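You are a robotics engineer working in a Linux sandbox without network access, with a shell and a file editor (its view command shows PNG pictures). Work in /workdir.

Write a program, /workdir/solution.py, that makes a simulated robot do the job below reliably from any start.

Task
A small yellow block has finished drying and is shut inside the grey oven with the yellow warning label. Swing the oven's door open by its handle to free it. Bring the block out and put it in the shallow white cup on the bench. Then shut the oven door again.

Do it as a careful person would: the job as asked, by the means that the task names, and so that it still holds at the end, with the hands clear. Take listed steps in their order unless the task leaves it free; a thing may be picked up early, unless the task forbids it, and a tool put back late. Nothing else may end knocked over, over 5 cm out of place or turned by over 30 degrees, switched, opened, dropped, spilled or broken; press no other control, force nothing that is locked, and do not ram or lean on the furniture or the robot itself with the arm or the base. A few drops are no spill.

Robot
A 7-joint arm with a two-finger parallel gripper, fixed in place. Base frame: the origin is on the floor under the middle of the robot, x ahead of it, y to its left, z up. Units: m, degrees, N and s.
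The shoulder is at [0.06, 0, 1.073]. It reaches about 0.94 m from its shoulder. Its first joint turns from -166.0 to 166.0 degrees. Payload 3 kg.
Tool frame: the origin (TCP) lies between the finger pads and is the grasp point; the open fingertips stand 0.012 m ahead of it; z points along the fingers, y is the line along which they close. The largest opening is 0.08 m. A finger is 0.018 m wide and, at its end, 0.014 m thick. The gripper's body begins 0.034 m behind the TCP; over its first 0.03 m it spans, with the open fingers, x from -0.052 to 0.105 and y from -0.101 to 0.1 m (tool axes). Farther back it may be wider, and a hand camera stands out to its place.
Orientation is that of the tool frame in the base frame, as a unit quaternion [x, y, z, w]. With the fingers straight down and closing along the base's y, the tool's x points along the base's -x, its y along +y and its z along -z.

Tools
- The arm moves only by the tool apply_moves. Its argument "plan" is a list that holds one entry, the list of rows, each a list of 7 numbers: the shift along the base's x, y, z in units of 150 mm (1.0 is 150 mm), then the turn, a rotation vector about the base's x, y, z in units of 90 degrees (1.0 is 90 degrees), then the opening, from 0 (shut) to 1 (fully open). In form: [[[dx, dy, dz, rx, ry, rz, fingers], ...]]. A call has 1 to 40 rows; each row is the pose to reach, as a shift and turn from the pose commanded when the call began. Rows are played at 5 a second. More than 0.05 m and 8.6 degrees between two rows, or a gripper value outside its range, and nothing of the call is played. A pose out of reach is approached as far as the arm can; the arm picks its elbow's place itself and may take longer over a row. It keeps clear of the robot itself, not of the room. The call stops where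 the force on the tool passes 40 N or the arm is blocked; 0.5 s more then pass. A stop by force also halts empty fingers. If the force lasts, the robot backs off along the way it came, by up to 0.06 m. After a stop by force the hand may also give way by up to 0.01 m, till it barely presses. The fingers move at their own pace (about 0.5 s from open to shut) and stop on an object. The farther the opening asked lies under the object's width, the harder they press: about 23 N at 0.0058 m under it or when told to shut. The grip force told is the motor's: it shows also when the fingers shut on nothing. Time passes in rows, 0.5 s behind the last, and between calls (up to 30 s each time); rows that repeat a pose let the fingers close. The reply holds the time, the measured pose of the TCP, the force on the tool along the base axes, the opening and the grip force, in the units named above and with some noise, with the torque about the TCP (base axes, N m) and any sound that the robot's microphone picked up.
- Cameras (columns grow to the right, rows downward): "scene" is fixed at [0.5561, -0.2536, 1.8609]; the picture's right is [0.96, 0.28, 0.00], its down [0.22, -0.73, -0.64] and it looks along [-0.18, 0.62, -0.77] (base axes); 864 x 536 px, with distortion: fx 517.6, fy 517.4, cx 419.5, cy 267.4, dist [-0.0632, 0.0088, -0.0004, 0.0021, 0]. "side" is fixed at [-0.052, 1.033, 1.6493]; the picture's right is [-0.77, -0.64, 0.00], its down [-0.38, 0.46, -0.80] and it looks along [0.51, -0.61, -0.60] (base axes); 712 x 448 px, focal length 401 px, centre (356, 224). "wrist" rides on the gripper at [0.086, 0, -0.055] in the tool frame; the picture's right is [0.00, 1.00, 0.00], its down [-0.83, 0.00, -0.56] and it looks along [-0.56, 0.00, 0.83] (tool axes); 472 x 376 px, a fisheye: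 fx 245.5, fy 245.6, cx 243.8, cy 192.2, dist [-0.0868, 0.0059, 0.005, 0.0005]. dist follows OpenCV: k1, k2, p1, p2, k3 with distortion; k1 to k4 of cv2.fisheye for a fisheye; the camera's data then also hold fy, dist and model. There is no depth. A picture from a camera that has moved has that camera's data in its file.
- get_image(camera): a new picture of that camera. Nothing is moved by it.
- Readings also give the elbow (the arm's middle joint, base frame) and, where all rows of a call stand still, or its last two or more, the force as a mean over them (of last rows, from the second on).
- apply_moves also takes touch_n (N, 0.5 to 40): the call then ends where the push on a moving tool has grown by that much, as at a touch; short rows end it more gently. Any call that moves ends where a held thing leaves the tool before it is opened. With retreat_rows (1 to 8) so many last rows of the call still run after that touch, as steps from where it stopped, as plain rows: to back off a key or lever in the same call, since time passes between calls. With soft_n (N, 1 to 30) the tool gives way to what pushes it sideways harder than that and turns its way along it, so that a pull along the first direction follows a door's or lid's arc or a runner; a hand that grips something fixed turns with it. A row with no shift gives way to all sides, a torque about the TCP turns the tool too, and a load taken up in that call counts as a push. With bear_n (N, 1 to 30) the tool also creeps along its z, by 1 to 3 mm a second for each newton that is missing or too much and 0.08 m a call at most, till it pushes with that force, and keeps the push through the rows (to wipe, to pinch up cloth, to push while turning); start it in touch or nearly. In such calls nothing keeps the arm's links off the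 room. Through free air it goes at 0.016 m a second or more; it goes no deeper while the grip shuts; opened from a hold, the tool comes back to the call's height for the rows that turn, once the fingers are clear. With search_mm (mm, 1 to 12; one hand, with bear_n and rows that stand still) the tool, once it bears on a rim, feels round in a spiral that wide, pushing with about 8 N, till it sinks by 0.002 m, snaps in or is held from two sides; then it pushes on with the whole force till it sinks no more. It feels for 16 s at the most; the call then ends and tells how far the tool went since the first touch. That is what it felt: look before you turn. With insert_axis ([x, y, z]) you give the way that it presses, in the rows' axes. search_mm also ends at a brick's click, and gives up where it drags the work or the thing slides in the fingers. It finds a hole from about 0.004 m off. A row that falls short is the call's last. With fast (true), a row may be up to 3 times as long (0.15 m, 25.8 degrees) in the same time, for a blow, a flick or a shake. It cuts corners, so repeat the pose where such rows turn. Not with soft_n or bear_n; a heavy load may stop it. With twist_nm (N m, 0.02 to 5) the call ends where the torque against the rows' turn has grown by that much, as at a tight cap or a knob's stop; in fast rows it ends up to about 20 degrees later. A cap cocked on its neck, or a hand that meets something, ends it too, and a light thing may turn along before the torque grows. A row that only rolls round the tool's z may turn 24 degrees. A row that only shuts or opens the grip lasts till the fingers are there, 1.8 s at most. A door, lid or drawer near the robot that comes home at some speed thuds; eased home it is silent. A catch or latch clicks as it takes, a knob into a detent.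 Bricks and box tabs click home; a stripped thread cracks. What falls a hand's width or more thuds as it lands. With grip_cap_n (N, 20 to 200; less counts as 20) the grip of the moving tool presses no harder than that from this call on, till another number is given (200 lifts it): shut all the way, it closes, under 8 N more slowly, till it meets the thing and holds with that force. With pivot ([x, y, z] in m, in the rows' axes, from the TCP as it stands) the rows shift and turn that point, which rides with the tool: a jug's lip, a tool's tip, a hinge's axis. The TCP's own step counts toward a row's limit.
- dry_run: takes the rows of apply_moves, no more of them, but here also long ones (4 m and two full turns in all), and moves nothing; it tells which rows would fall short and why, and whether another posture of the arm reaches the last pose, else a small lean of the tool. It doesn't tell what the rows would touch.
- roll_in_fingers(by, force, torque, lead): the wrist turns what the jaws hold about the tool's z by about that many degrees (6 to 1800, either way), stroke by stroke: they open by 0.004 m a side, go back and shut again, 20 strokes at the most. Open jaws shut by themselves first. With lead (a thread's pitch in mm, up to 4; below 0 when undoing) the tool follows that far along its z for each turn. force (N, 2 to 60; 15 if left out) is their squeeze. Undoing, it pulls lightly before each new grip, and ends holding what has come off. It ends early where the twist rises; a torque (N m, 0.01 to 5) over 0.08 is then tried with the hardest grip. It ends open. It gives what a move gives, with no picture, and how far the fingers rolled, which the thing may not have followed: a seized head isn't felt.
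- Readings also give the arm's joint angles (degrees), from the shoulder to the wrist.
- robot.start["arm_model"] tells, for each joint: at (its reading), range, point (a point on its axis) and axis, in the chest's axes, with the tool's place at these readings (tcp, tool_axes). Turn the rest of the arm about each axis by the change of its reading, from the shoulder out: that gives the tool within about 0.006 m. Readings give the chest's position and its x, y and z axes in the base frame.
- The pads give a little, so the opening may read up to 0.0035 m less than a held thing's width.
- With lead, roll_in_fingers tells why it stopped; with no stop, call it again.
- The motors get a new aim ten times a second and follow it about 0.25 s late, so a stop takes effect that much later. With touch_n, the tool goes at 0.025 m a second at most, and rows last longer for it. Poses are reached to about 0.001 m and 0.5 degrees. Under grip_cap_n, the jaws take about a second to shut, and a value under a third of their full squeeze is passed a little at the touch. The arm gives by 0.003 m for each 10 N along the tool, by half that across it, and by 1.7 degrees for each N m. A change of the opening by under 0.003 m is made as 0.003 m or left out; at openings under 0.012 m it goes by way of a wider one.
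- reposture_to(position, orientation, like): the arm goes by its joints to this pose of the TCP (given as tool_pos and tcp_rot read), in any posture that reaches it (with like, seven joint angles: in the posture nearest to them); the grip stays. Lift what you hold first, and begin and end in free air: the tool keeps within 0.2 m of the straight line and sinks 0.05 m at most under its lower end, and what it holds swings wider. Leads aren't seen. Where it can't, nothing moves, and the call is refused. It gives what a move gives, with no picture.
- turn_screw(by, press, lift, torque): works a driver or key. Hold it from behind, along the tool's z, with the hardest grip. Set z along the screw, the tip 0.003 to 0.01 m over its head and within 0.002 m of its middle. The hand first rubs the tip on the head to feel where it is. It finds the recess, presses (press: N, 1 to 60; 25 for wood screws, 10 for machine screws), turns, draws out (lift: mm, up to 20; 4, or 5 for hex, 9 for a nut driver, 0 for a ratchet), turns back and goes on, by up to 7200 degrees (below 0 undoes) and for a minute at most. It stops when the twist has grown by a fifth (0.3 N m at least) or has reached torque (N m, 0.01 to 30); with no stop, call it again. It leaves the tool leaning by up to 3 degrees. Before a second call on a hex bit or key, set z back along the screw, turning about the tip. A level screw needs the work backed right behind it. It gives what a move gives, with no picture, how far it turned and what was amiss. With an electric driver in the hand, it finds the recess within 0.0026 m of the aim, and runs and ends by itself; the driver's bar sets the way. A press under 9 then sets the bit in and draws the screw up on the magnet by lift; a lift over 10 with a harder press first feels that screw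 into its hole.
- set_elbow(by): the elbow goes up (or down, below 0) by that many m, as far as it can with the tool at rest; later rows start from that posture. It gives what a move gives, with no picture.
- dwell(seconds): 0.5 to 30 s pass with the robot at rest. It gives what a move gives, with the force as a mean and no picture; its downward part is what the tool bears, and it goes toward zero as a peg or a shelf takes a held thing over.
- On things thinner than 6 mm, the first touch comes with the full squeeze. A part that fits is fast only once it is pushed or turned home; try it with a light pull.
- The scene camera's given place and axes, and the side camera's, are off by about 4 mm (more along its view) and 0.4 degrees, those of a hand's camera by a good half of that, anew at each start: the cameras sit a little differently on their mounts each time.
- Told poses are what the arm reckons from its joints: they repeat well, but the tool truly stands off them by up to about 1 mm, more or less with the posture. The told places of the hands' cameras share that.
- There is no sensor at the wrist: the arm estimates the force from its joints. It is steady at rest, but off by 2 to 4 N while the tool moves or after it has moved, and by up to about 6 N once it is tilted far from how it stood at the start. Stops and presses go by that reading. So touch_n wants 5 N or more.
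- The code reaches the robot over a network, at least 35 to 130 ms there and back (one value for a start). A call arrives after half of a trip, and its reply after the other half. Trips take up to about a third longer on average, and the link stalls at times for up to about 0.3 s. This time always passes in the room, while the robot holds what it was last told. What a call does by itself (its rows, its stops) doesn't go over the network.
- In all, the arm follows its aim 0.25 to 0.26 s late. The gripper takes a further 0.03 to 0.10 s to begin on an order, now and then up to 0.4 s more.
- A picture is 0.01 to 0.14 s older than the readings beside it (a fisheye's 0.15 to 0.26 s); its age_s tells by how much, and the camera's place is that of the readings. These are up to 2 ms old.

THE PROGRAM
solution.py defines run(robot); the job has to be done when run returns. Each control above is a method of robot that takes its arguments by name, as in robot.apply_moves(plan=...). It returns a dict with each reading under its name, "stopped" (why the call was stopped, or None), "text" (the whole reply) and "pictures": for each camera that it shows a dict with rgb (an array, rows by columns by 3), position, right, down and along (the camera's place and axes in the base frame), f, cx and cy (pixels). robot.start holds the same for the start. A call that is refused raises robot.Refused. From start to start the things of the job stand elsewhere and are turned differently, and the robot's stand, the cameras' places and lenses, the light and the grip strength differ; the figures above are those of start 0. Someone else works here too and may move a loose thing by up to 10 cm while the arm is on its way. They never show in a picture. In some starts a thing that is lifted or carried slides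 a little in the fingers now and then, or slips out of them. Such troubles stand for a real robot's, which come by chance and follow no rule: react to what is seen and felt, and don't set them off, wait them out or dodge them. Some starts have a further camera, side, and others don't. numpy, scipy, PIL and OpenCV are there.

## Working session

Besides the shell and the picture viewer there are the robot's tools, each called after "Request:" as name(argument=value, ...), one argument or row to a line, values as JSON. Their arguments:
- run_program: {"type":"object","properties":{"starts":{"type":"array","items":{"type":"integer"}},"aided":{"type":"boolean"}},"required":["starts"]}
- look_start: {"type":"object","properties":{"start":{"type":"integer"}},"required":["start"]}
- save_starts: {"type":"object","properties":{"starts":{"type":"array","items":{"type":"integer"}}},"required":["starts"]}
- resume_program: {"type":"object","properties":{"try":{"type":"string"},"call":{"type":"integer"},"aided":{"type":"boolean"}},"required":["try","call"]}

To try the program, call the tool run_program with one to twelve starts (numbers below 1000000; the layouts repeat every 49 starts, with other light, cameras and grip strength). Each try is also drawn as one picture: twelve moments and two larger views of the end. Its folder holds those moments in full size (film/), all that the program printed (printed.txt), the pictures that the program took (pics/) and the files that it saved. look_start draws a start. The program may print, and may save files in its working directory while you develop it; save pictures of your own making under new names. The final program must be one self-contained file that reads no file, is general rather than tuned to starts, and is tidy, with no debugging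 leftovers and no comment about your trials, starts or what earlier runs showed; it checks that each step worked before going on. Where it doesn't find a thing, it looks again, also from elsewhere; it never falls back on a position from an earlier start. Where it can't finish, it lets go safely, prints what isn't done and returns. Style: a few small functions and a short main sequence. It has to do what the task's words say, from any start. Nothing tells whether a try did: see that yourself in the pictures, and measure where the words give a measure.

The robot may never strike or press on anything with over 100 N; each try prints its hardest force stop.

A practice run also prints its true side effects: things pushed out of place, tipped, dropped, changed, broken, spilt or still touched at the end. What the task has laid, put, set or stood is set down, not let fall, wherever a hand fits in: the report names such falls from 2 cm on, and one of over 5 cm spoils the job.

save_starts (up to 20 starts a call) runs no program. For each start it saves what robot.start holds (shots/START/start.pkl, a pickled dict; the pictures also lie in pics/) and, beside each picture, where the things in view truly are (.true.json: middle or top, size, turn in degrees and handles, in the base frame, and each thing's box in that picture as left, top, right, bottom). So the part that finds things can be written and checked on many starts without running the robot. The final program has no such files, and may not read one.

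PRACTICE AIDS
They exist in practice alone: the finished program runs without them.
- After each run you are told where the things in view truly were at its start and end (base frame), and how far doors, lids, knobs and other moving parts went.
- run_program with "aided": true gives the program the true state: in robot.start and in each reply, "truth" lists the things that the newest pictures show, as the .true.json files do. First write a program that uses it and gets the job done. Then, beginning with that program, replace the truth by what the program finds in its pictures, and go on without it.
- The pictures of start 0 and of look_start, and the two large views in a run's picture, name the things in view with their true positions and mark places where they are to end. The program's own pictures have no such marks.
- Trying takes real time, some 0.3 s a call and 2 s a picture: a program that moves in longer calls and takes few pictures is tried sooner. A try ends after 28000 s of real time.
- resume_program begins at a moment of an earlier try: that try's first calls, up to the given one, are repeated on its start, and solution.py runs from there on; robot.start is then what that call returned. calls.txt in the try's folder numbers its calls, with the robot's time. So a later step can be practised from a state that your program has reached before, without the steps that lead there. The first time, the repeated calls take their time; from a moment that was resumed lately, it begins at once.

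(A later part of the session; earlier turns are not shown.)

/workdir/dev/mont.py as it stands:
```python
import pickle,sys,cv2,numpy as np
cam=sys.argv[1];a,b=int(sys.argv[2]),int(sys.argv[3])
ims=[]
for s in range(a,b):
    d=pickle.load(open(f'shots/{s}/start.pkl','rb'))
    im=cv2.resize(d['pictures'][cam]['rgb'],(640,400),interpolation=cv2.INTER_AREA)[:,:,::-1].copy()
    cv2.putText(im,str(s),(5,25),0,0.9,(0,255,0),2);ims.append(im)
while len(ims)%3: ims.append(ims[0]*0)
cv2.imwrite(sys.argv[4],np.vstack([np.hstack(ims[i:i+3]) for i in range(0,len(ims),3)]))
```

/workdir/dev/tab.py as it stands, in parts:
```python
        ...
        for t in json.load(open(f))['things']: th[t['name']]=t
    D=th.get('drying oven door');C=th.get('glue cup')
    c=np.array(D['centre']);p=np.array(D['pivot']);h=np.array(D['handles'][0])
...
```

View /workdir/dev/m0.png

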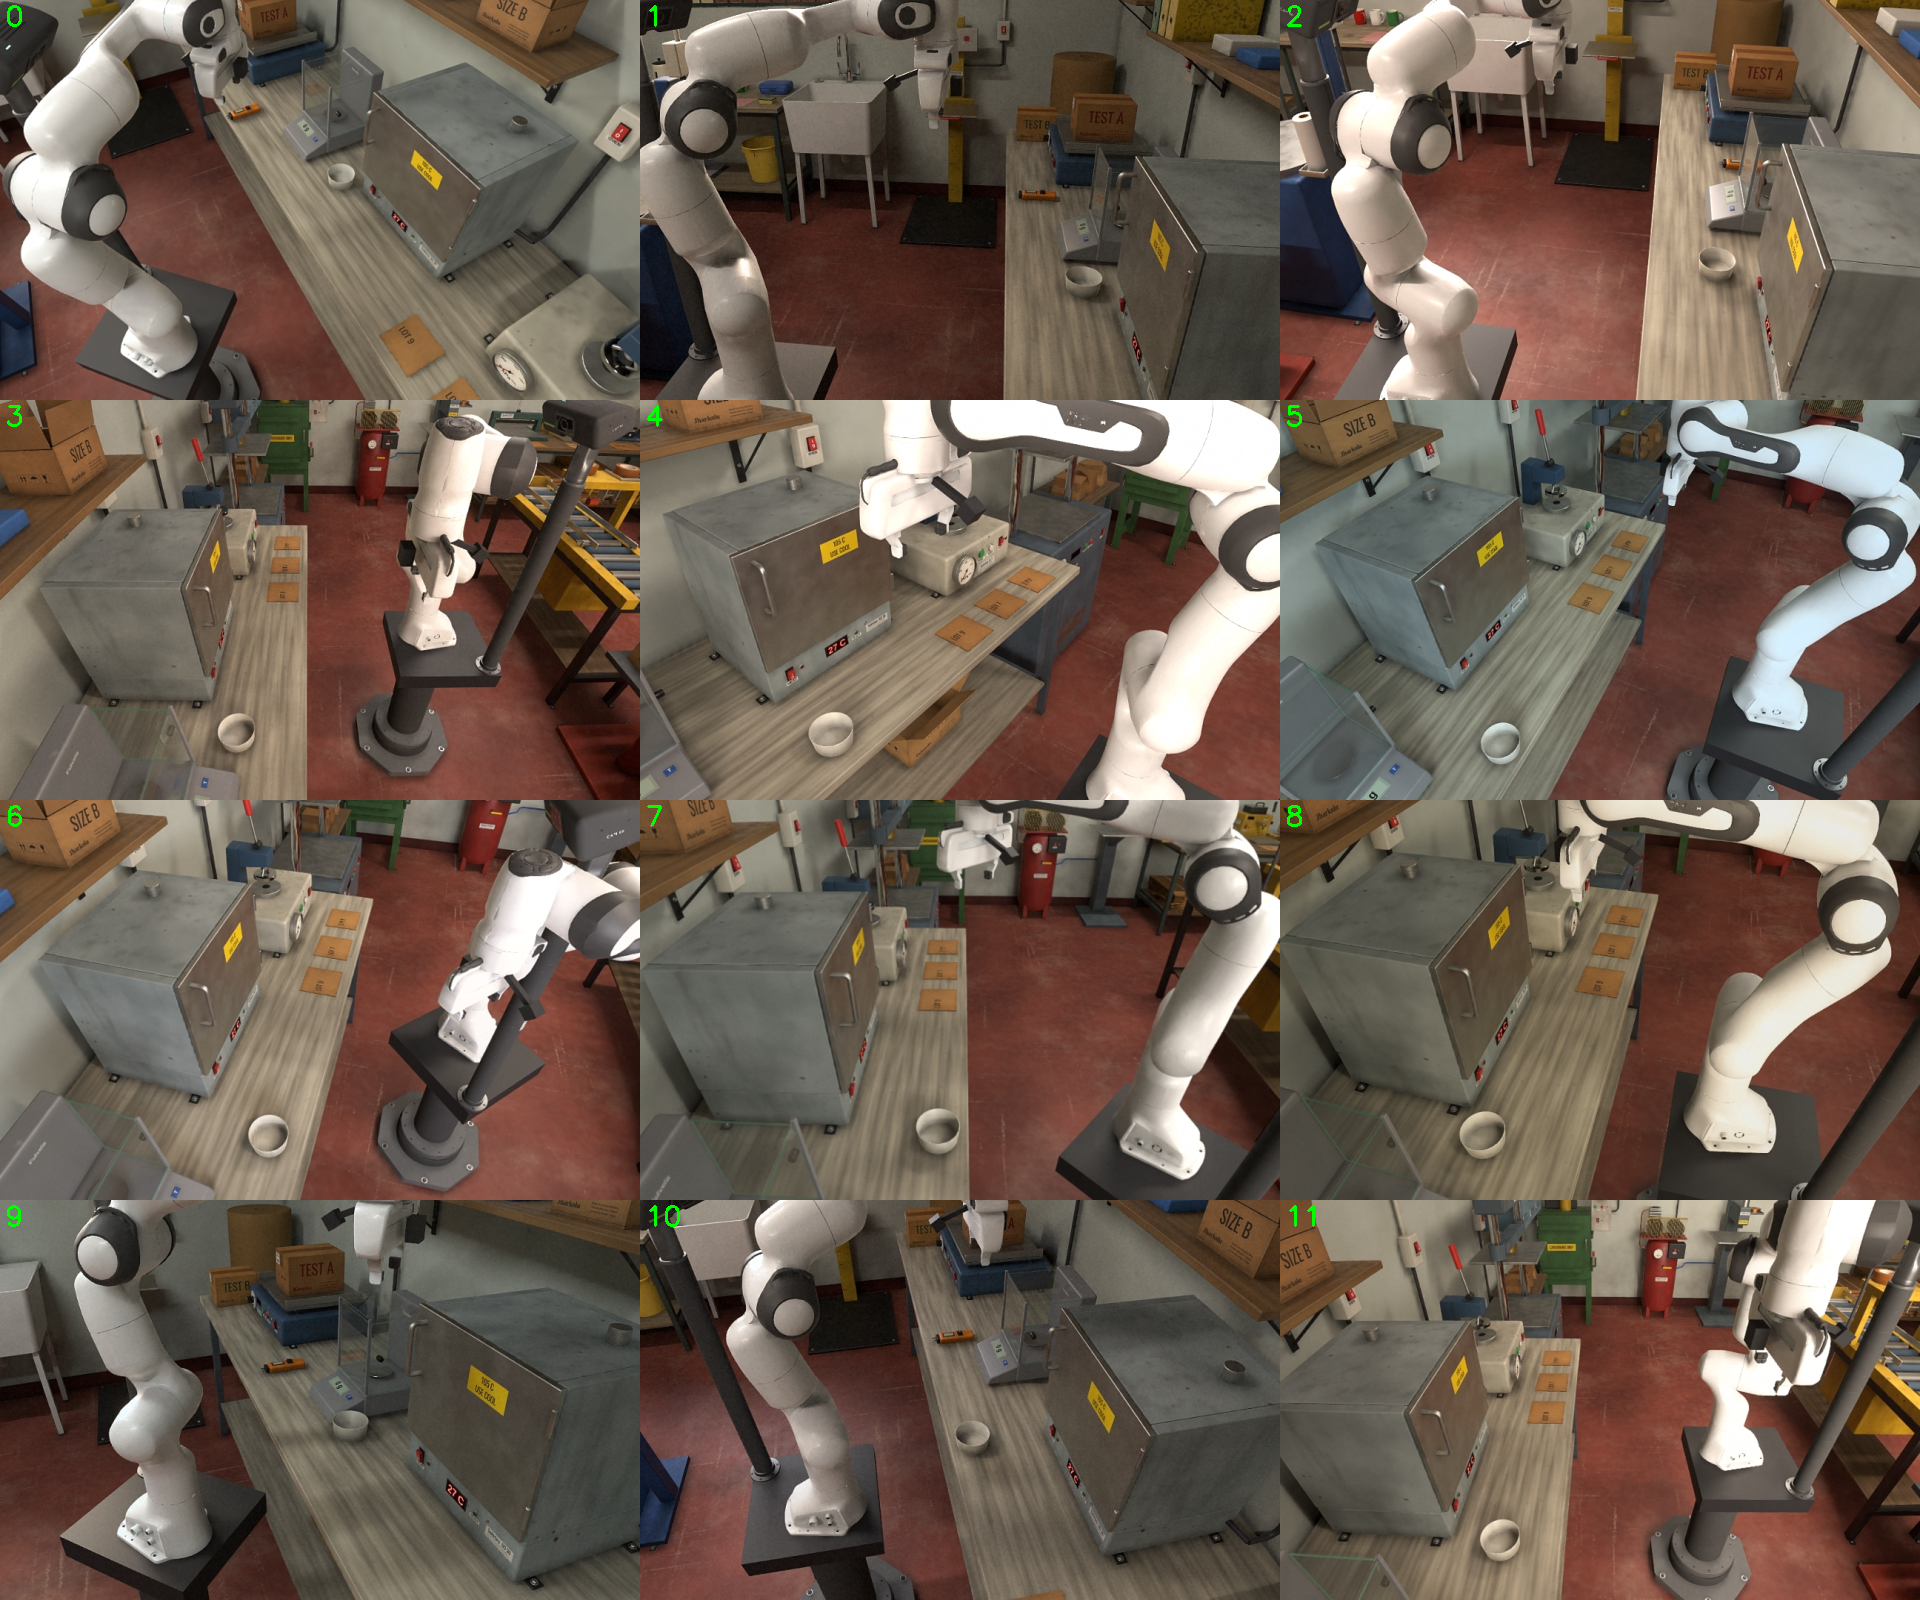

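```bash
cd /workdir; python3 dev/mont.py side 0 12 dev/s0.png; python3 dev/mont.py wrist 0 12 dev/w0.png; python3 - <<'E'
import pickle,numpy as np
for s in range(60):
    d=pickle.load(open(f'shots/{s}/start.pkl','rb'))
    P=d['pictures']
    print(s,d['tcp_rot'],d['joint angles'],'sc',P['scene']['position'].round(2),P['scene']['rgb'].shape[:2],P['scene'].get('model'),'sd',P['side']['position'].round(2),P['side']['rgb'].shape[:2],P['side'].get('model'),'w',P['wrist']['rgb'].shape[:2],P['wrist']['f'],P['wrist'].get('model'))
E
```

```text
0 [0.0, 1.0, 0.0, 0.0] [73.9, -12.4, 6.4, 95.6, 1.4, 96.7, 80.3] sc [ 0.56 -0.25  1.86] (536, 864) radial sd [-0.05  1.03  1.65] (448, 712) None w (376, 472) 245.5 fisheye
1 [0.003, 1.0, -0.001, 0.0] [33.5, -14.5, 3.2, 95.9, 0.7, 98.7, 37.1] sc [ 0.55 -0.76  1.62] (536, 864) radial sd [0.45 0.88 1.8 ] (448, 712) None w (376, 472) 245.5 fisheye
2 [0.0, 1.0, 0.0, 0.0] [66.1, -11.4, 1.1, 92.6, 0.2, 98.8, 67.2] sc [ 0.49 -0.65  1.76] (536, 864) radial sd [0.38 0.81 1.88] (448, 712) None w (376, 472) 245.5 fisheye
3 [0.0, 1.0, 0.0, 0.0] [63.4, -8.9, 1.6, 92.6, 0.3, 96.3, 65.0] sc [0.49 1.   1.71] (536, 864) radial sd [ 0.37 -0.45  1.95] (448, 712) None w (376, 472) 245.5 fisheye
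4 [0.0, 1.0, 0.0, 0.0] [27.5, -19.8, 4.5, 98.4, 1.6, 101.3, 32.1] sc [-0.01  0.67  1.64] (536, 864) radial sd [ 0.28 -0.7   1.64] (448, 712) None w (376, 472) 245.5 fisheye
5 [0.001, 1.0, 0.0, 0.001] [-17.7, -27.1, -2.7, 116.0, -1.2, 91.0, -20.0] sc [0.22 0.84 1.79] (536, 864) radial sd [-0.11  1.3   2.27] (448, 712) None w (376, 472) 245.5 fisheye
6 [-0.001, 1.0, 0.0, 0.0] [36.5, -54.2, 51.0, 112.3, 40.7, 104.5, 84.3] sc [-0.46  0.9   1.78] (536, 864) radial sd [ 0.74 -0.23  2.02] (448, 712) None w (376, 472) 245.5 fisheye
7 [0.0, 1.0, 0.0, 0.0] [15.2, -8.6, 2.1, 92.9, 0.3, 95.6, 17.3] sc [-0.08  0.8   1.6 ] (536, 864) radial sd [ 0.86 -0.52  1.6 ] (448, 712) None w (376, 472) 245.5 fisheye
8 [0.0, 1.0, 0.0, -0.001] [-4.8, -34.5, -5.0, 117.9, -2.9, 96.6, -9.2] sc [0.19 0.71 1.72] (536, 864) radial sd [ 0.2  -1.14  1.88] (448, 712) None w (376, 472) 245.5 fisheye
9 [-0.001, 1.0, 0.0, 0.0] [12.2, -16.2, 3.4, 90.4, 1.0, 105.8, 15.6] sc [ 0.7  -0.66  1.59] (536, 864) radial sd [-0.27  0.41  1.78] (448, 712) None w (376, 472) 245.5 fisheye
10 [-0.001, 1.0, 0.0, 0.0] [16.4, -14.7, 3.7, 89.7, 1.0, 105.1, 20.2] sc [ 0.22 -0.76  1.8 ] (536, 864) radial sd [0.36 0.72 1.57] (448, 712) None w (376, 472) 245.5 fisheye
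11 [-0.001, 1.0, 0.0, 0.0] [67.4, -11.8, 2.8, 89.3, 0.6, 102.4, 70.3] sc [0.49 0.96 1.68] (536, 864) radial sd [ 0.35 -0.95  1.88] (448, 712) None w (376, 472) 245.5 fisheye
12 [-0.003, 1.0, -0.002, -0.001] [-10.3, -18.7, -4.0, 94.5, -1.5, 104.2, -14.8] sc [-0.17  1.07  1.85] (536, 864) radial sd [ 0.12 -0.95  1.85] (448, 712) None w (376, 472) 245.5 fisheye
13 [0.0, 1.0, -0.002, 0.002] [-14.8, -18.5, -6.0, 93.7, -2.0, 104.5, -21.0] sc [-0.02  0.74  1.66] (536, 864) radial sd [-0.47  1.19  2.06] (448, 712) None w (376, 472) 245.5 fisheye
14 [0.002, 1.0, 0.001, 0.001] [20.3, -16.5, 3.1, 101.0, 0.9, 95.3, 23.5] sc [ 0.53 -0.69  1.64] (536, 864) radial sd [-0.99  0.98  2.14] (448, 712) None w (376, 472) 245.5 fisheye
15 [0.001, 1.0, 0.0, -0.001] [-0.6, -23.8, -5.3, 100.8, -2.2, 103.0, -5.9] sc [0.1  0.56 1.93] (536, 864) radial sd [ 0.21 -0.85  2.03] (448, 712) None w (376, 472) 245.5 fisheye
16 [0.0, 1.0, 0.0, 0.0] [77.6, -13.8, 2.3, 100.4, 0.5, 93.4, 79.7] sc [-0.5   0.8   1.56] (536, 864) radial sd [ 0.64 -0.31  1.56] (448, 712) None w (376, 472) 245.5 fisheye
17 [-0.001, 1.0, 0.0, 0.0] [45.5, -35.7, 6.4, 118.5, 3.7, 97.0, 51.0] sc [ 0.44 -0.6   1.83] (536, 864) radial sd [0.34 0.65 1.83] (448, 712) None w (376, 472) 245.5 fisheye
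18 [0.0, 1.0, 0.0, 0.0] [56.1, -16.0, 4.0, 93.3, 1.1, 102.7, 60.2] sc [0.25 0.8  2.01] (536, 864) radial sd [ 0.33 -0.46  1.99] (448, 712) None w (376, 472) 245.5 fisheye
19 [0.002, 1.0, 0.0, 0.0] [4.9, -34.2, 6.6, 115.1, 3.8, 98.9, 11.1] sc [0.45 1.33 1.77] (536, 864) radial sd [-0.08  0.63  1.6 ] (448, 712) None w (376, 472) 245.5 fisheye
20 [-0.001, 1.0, 0.001, 0.0] [110.2, -6.5, -11.2, 82.9, -1.3, 103.3, 98.7] sc [ 0.51 -0.    1.87] (536, 864) radial sd [0.99 0.26 2.15] (448, 712) None w (376, 472) 245.5 fisheye
21 [0.0, 1.0, 0.0, 0.0] [0.2, -34.9, 3.3, 110.5, 1.9, 104.3, 3.3] sc [ 0.81 -0.28  1.87] (536, 864) radial sd [ 0.39 -0.98  1.81] (448, 712) None w (376, 472) 245.5 fisheye
22 [0.0, 1.0, 0.0, -0.001] [38.9, -32.3, 4.9, 115.0, 2.7, 97.3, 43.4] sc [0.26 1.06 2.12] (536, 864) radial sd [ 0.47 -0.81  2.07] (448, 712) None w (376, 472) 245.5 fisheye
23 [0.001, 1.0, 0.0, 0.0] [12.8, -9.6, 1.9, 85.5, 0.3, 104.1, 14.8] sc [-0.24  0.62  2.24] (536, 864) radial sd [0.14 1.38 1.86] (448, 712) None w (376, 472) 245.5 fisheye
24 [0.0, 1.0, 0.0, 0.0] [0.8, -31.8, 2.5, 111.3, 1.3, 100.4, 3.2] sc [0.53 0.93 1.71] (536, 864) radial sd [ 0.36 -0.68  1.71] (448, 712) None w (376, 472) 245.5 fisheye
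25 [-0.001, 1.0, 0.0, 0.0] [26.7, -20.5, 3.4, 106.7, 1.2, 93.7, 29.9] sc [ 0.46 -0.68  1.8 ] (536, 864) radial sd [0.63 0.77 1.82] (448, 712) None w (376, 472) 245.5 fisheye
26 [0.0, 1.0, 0.001, 0.001] [-4.9, -35.0, -6.4, 116.7, -3.6, 98.0, -10.7] sc [0.32 1.46 1.86] (536, 864) radial sd [ 0.43 -0.74  1.68] (448, 712) None w (376, 472) 245.5 fisheye
27 [-0.001, 1.0, 0.0, 0.0] [23.3, -10.1, 2.1, 93.2, 0.4, 96.9, 25.3] sc [ 0.28 -0.61  1.83] (536, 864) radial sd [0.01 0.69 1.8 ] (448, 712) None w (376, 472) 245.5 fisheye
28 [-0.001, 1.0, 0.0, 0.0] [84.9, 0.9, 2.0, 80.4, 0.0, 98.7, 86.8] sc [ 0.85 -0.3   2.03] (536, 864) radial sd [-0.15  0.86  1.86] (448, 712) None w (376, 472) 245.5 fisheye
29 [-0.001, 1.0, 0.0, 0.0] [-16.6, -17.8, -20.2, 95.4, -6.1, 101.3, -37.2] sc [0.59 0.5  1.7 ] (536, 864) radial sd [-0.15 -0.92  1.7 ] (448, 712) None w (376, 472) 245.5 fisheye
30 [0.0, 1.0, 0.0, 0.0] [33.7, -20.8, 3.0, 109.8, 1.1, 91.0, 36.6] sc [ 0.75 -0.25  1.57] (536, 864) radial sd [1.03 0.3  1.57] (448, 712) None w (376, 472) 245.5 fisheye
31 [0.0, 1.0, 0.0, 0.0] [35.5, -6.2, 1.3, 90.3, 0.1, 95.9, 36.8] sc [-0.14  0.58  1.57] (536, 864) radial sd [0.44 0.92 1.57] (448, 712) None w (376, 472) 245.5 fisheye
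32 [0.0, 1.0, 0.0, 0.0] [5.1, -23.0, 5.7, 100.0, 2.3, 102.9, 10.9] sc [ 0.5  -0.59  1.88] (536, 864) radial sd [0.53 0.85 1.88] (448, 712) None w (376, 472) 245.5 fisheye
33 [0.0, 1.0, 0.0, 0.0] [23.6, -20.4, 4.1, 105.3, 1.4, 95.0, 27.6] sc [ 0.51 -0.56  1.87] (536, 864) radial sd [-0.23  1.    1.94] (448, 712) None w (376, 472) 245.5 fisheye
34 [0.0, 1.0, 0.0, 0.0] [57.4, -30.8, 4.8, 117.8, 2.5, 92.8, 61.7] sc [ 0.73 -0.37  1.63] (536, 864) radial sd [ 1.49 -0.5   2.02] (448, 712) None w (376, 472) 245.5 fisheye
35 [0.0, 1.0, 0.0, 0.0] [74.2, -26.5, 2.3, 113.5, 1.0, 93.0, 76.3] sc [0.95 0.39 1.82] (536, 864) radial sd [ 0.95 -0.25  2.01] (448, 712) None w (376, 472) 245.5 fisheye
36 [0.002, 1.0, 0.001, 0.0] [48.7, -18.1, 2.3, 106.8, 0.8, 91.3, 51.1] sc [ 0.43 -0.46  1.87] (536, 864) radial sd [0.53 1.   2.14] (448, 712) None w (376, 472) 245.5 fisheye
37 [0.0, 1.0, 0.0, 0.0] [6.1, -20.9, 4.3, 102.5, 1.5, 98.3, 10.4] sc [0.35 0.9  1.7 ] (536, 864) radial sd [ 0.35 -0.72  1.7 ] (448, 712) None w (376, 472) 245.5 fisheye
38 [0.0, 1.0, 0.0, 0.0] [-2.7, -21.6, -0.6, 110.7, -0.2, 90.8, -3.2] sc [0.08 0.53 1.89] (536, 864) radial sd [0.54 0.96 2.15] (448, 712) None w (376, 472) 245.5 fisheye
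39 [0.0, 1.0, 0.0, 0.0] [-26.9, -22.9, -7.4, 112.0, -2.9, 90.7, -33.7] sc [0.13 0.62 1.7 ] (536, 864) radial sd [ 0.16 -0.08  2.08] (448, 712) None w (376, 472) 245.5 fisheye
40 [0.0, 1.0, 0.0, 0.0] [-48.1, -20.3, -4.8, 105.6, -1.7, 94.7, -52.7] sc [0.34 0.43 1.87] (536, 864) radial sd [ 0.21 -0.81  1.79] (448, 712) None w (376, 472) 245.5 fisheye
41 [0.0, 1.0, -0.001, -0.001] [11.8, -17.3, 3.2, 107.0, 0.9, 90.5, 14.9] sc [-0.28  0.81  1.87] (536, 864) radial sd [0.51 0.89 1.72] (448, 712) None w (376, 472) 245.5 fisheye
42 [0.0, 1.0, 0.0, 0.0] [31.9, -23.2, 4.3, 110.4, 1.7, 92.8, 35.9] sc [ 0.73 -0.64  1.56] (536, 864) radial sd [-0.29  0.66  1.56] (448, 712) None w (376, 472) 245.5 fisheye
43 [0.0, 1.0, 0.0, 0.0] [19.6, -37.7, 5.9, 122.6, 3.6, 95.0, 24.6] sc [ 0.26 -0.48  1.89] (536, 864) radial sd [0.56 0.88 1.89] (448, 712) None w (376, 472) 245.5 fisheye
44 [-0.001, 1.0, 0.0, 0.0] [30.8, -16.3, 3.6, 92.2, 1.1, 104.1, 34.3] sc [ 0.07 -0.98  1.79] (536, 864) radial sd [0.21 1.19 1.79] (448, 712) None w (376, 472) 245.5 fisheye
45 [0.001, 1.0, 0.0, 0.002] [18.6, -6.4, 2.8, 83.4, 0.2, 102.9, 21.5] sc [ 0.34 -0.68  1.73] (536, 864) radial sd [0.5  1.22 1.83] (448, 712) None w (376, 472) 245.5 fisheye
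46 [0.0, 1.0, 0.0, 0.0] [44.3, -9.9, 1.6, 96.6, 0.3, 93.2, 45.9] sc [-0.22  0.99  1.62] (536, 864) radial sd [ 0.86 -0.19  1.62] (448, 712) None w (376, 472) 245.5 fisheye
47 [0.0, 1.0, 0.001, 0.001] [29.9, -23.1, 4.3, 109.6, 1.7, 93.2, 34.0] sc [ 0.29 -0.75  1.6 ] (536, 864) radial sd [0.52 1.07 1.6 ] (448, 712) None w (376, 472) 245.5 fisheye
48 [0.0, 1.0, 0.0, 0.0] [69.4, -4.6, 2.3, 84.7, 0.2, 99.9, 71.7] sc [0.44 0.81 1.94] (536, 864) radial sd [ 0.32 -0.41  1.94] (448, 712) None w (376, 472) 245.5 fisheye
49 [-0.001, 1.0, -0.001, -0.001] [40.3, -32.5, 4.3, 119.7, 2.3, 92.9, 43.9] sc [ 0.94 -0.31  1.6 ] (536, 864) radial sd [-0.32  0.78  1.6 ] (448, 712) None w (376, 472) 245.5 fisheye
50 [-0.001, 1.0, 0.0, 0.0] [-26.5, -18.9, -4.1, 109.2, -1.3, 89.6, -30.4] sc [0.15 0.74 1.76] (536, 864) radial sd [ 0.59 -0.69  1.74] (448, 712) None w (376, 472) 245.5 fisheye
51 [0.0, 1.0, 0.0, 0.0] [1.6, -40.4, 4.4, 124.2, 2.9, 96.1, 5.3] sc [ 0.35 -0.71  1.63] (536, 864) radial sd [0.14 0.88 1.7 ] (448, 712) None w (376, 472) 245.5 fisheye
52 [0.0, 1.0, 0.0, 0.0] [17.1, -29.6, 6.2, 107.3, 3.1, 102.2, 23.2] sc [0.43 0.97 1.73] (536, 864) radial sd [ 0.37 -0.68  1.73] (448, 712) None w (376, 472) 245.5 fisheye
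53 [0.0, 1.0, 0.0, 0.0] [19.6, -16.5, 3.6, 98.0, 1.0, 98.5, 23.2] sc [0.36 0.89 1.63] (536, 864) radial sd [ 0.52 -0.56  1.86] (448, 712) None w (376, 472) 245.5 fisheye
54 [-0.001, 1.0, -0.001, -0.001] [-2.9, -23.5, 0.1, 109.4, -0.1, 94.2, -3.0] sc [0.16 0.89 1.69] (536, 864) radial sd [ 0.58 -0.71  1.69] (448, 712) None w (376, 472) 245.5 fisheye
55 [0.0, 1.0, 0.001, 0.0] [113.0, -8.8, 4.0, 102.2, 0.6, 86.5, 116.9] sc [0.5  0.05 1.88] (536, 864) radial sd [-0.35  0.86  1.88] (448, 712) None w (376, 472) 245.5 fisheye
56 [0.0, 1.0, 0.0, 0.0] [77.1, -10.6, 2.6, 89.1, 0.5, 101.4, 79.8] sc [ 1.06 -0.37  1.58] (536, 864) radial sd [ 0.43 -0.44  1.79] (448, 712) None w (376, 472) 245.5 fisheye
57 [0.001, 1.0, 0.0, 0.0] [24.3, -11.7, 2.4, 91.9, 0.5, 99.8, 26.8] sc [ 0.1  -0.57  1.9 ] (536, 864) radial sd [-0.28 -1.32  2.11] (448, 712) None w (376, 472) 245.5 fisheye
58 [0.0, 1.0, 0.001, 0.0] [38.8, -12.2, 2.3, 102.1, 0.5, 90.0, 41.0] sc [ 0.74 -0.4   1.85] (536, 864) radial sd [ 0.62 -1.01  1.74] (448, 712) None w (376, 472) 245.5 fisheye
59 [0.0, 1.0, 0.0, 0.0] [-1.2, -34.3, -5.1, 110.1, -3.0, 104.0, -6.1] sc [0.   0.44 1.76] (536, 864) radial sd [ 0.01 -0.82  1.63] (448, 712) None w (376, 472) 245.5 fisheye
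```

View /workdir/dev/m2.png

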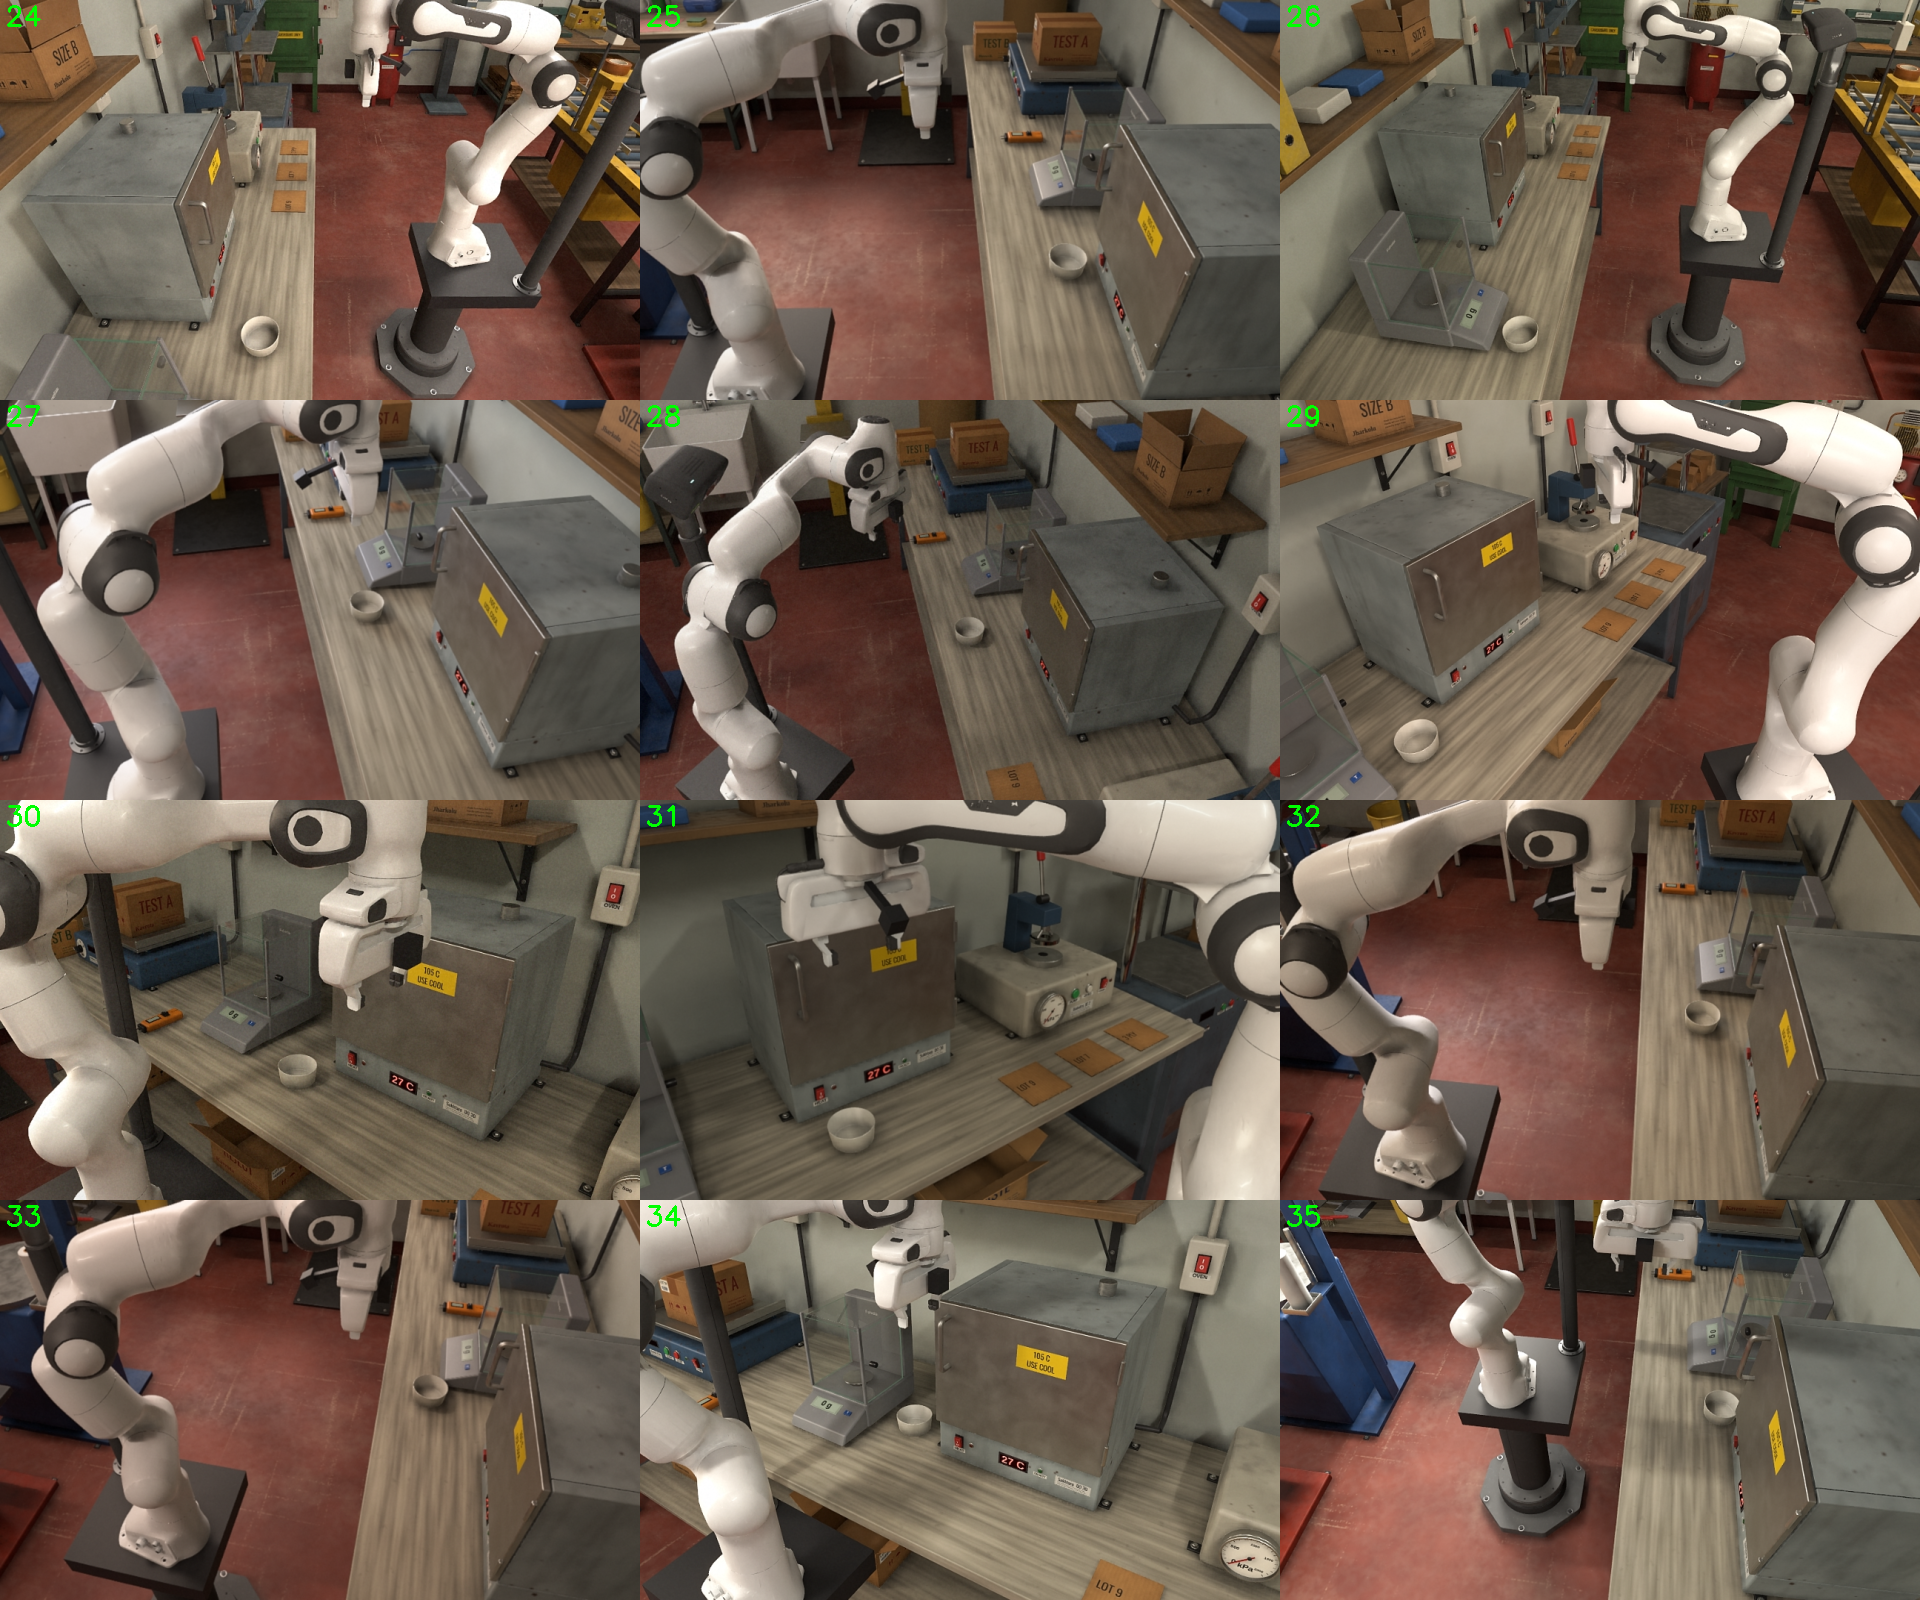

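View /workdir/dev/s0.png

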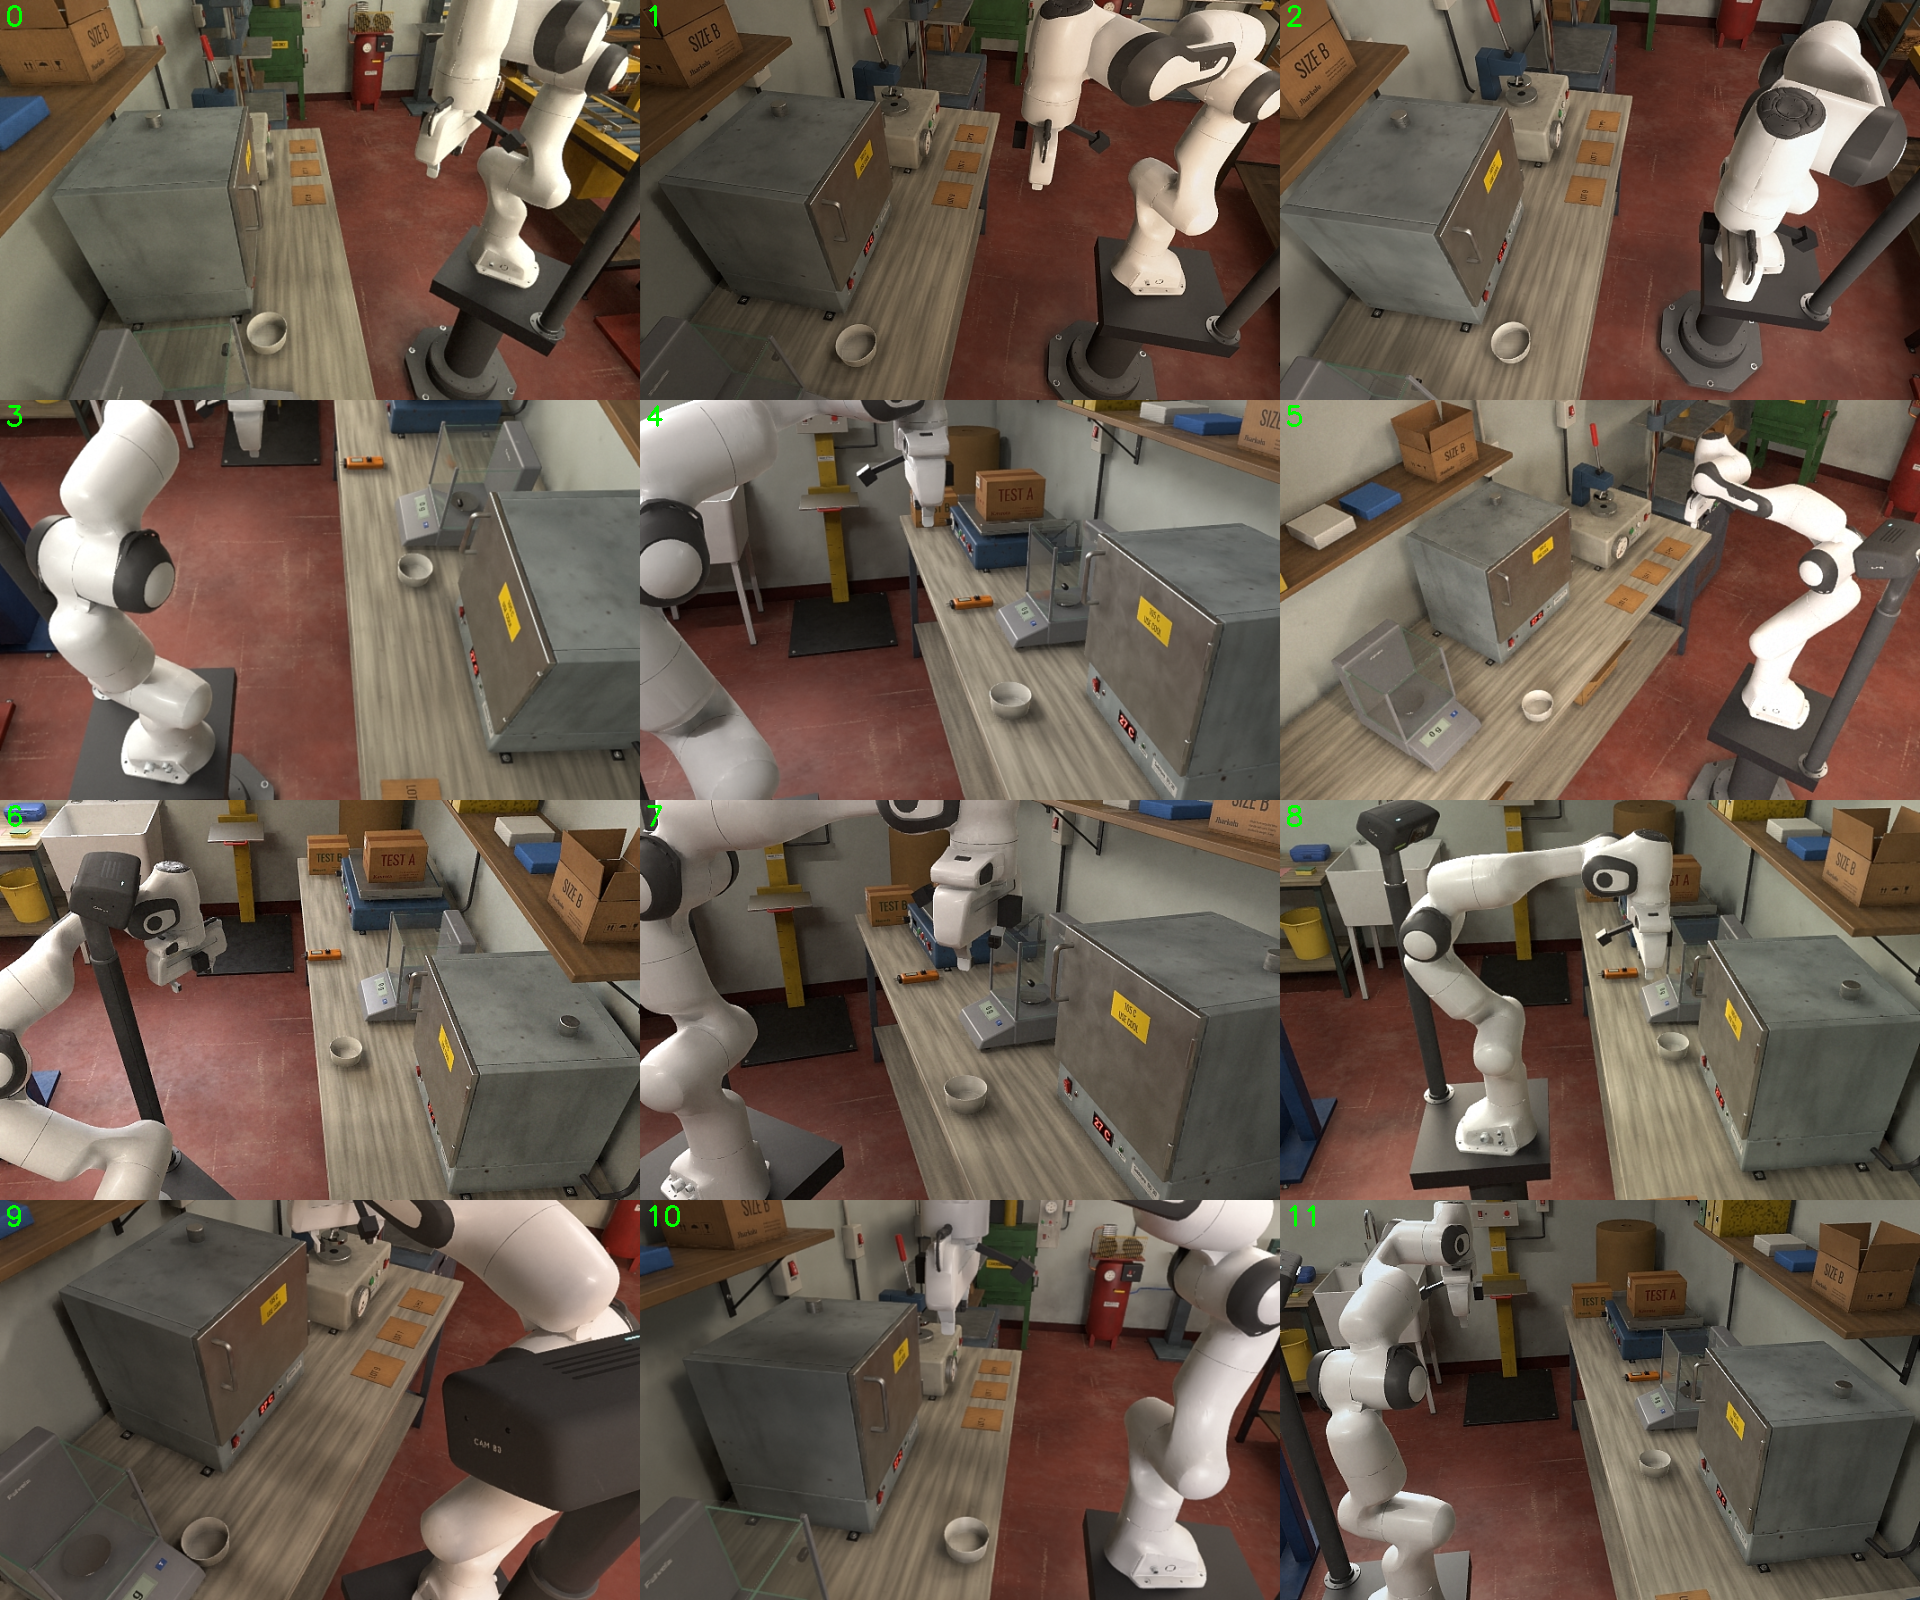

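```bash
cd /workdir; cat > dev/geo.py <<'E'
import pickle,json,glob,numpy as np,cv2
def load(s):
    d=pickle.load(open(f'/workdir/shots/{s}/start.pkl','rb'))
    th={}
    for f in glob.glob(f'/workdir/shots/{s}/pics/*.true.json'):
        for t in json.load(open(f))['things']: th[t['name']]=t
    return d,th
def frame(D):
    """oven frame: x into the oven, y toward handle, z up; origin pivot on floor"""
    c=np.array(D['centre']);p=np.array(D['pivot'])
    a=np.degrees(np.arctan2(*(c-p)[1::-1]))-90+2+0*D['now']
    a=np.radians(round(a/45)*45)
    R=np.array([[np.cos(a),-np.sin(a),0],[np.sin(a),np.cos(a),0],[0,0,1]])
    return np.array([p[0],p[1],0]),R,a
def project(pic,P):
    P=np.asarray(P,float)
    Rc=np.array([pic['right'],pic['down'],pic['along']])
    q=(P-pic['position'])@Rc.T
    k=pic.get('dist');
    if pic.get('model')=='fisheye':
        r=np.hypot(q[...,0],q[...,1]);t=np.arctan2(r,q[...,2]);t2=t*t
        s=t*(1+t2*(k[0]+t2*(k[1]+t2*(k[2]+t2*k[3]))))/np.maximum(r,1e-9)
        x,y=q[...,0]*s,q[...,1]*s
    else:
        x,y=q[...,0]/q[...,2],q[...,1]/q[...,2]
        if k is not None:
            r2=x*x+y*y;g=1+r2*(k[0]+r2*(k[1]+r2*k[4]))
            x,y=x*g+2*k[2]*x*y+k[3]*(r2+2*x*x),y*g+k[2]*(r2+2*y*y)+2*k[3]*x*y
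    return np.stack([pic['f']*x+pic['cx'],pic.get('fy',pic['f'])*y+pic['cy']],-1)
def warp(pic,o,ex,ey,nx,ny):
    I,J=np.meshgrid(np.arange(nx),np.arange(ny))
    P=o+I[...,None]*ex+J[...,None]*ey
    uv=project(pic,P).astype(np.float32)
    return cv2.remap(pic['rgb'],uv[...,0],uv[...,1],cv2.INTER_CUBIC)
E
cat > dev/rect.py <<'E'
from geo import *
ims=[]
for s,c in [(4,'scene'),(31,'scene'),(34,'scene'),(30,'scene'),(29,'scene'),(9,'scene')]:
    d,th=load(s);o,R,a=frame(th['drying oven door'])
    im=warp(d['pictures'][c],o+R@[0.0,0.5,1.3],R@[0,-.001,0],np.array([0,0,-.001]),600,520)[:,:,::-1].copy()
    for y in range(0,600,50): cv2.line(im,(y,0),(y,8),(0,255,0)); cv2.putText(im,'%d'%(500-y),(y,20),0,0.35,(0,255,0))
    for z in range(0,520,50): cv2.line(im,(0,z),(8,z),(0,255,0)); cv2.putText(im,'%d'%(1300-z),(10,z+4),0,0.35,(0,255,0))
    ims.append(im)
cv2.imwrite('r.png',np.vstack([np.hstack(ims[:3]),np.hstack(ims[3:])]))
E
cd dev; python3 rect.py
```

```text
(no output)
```

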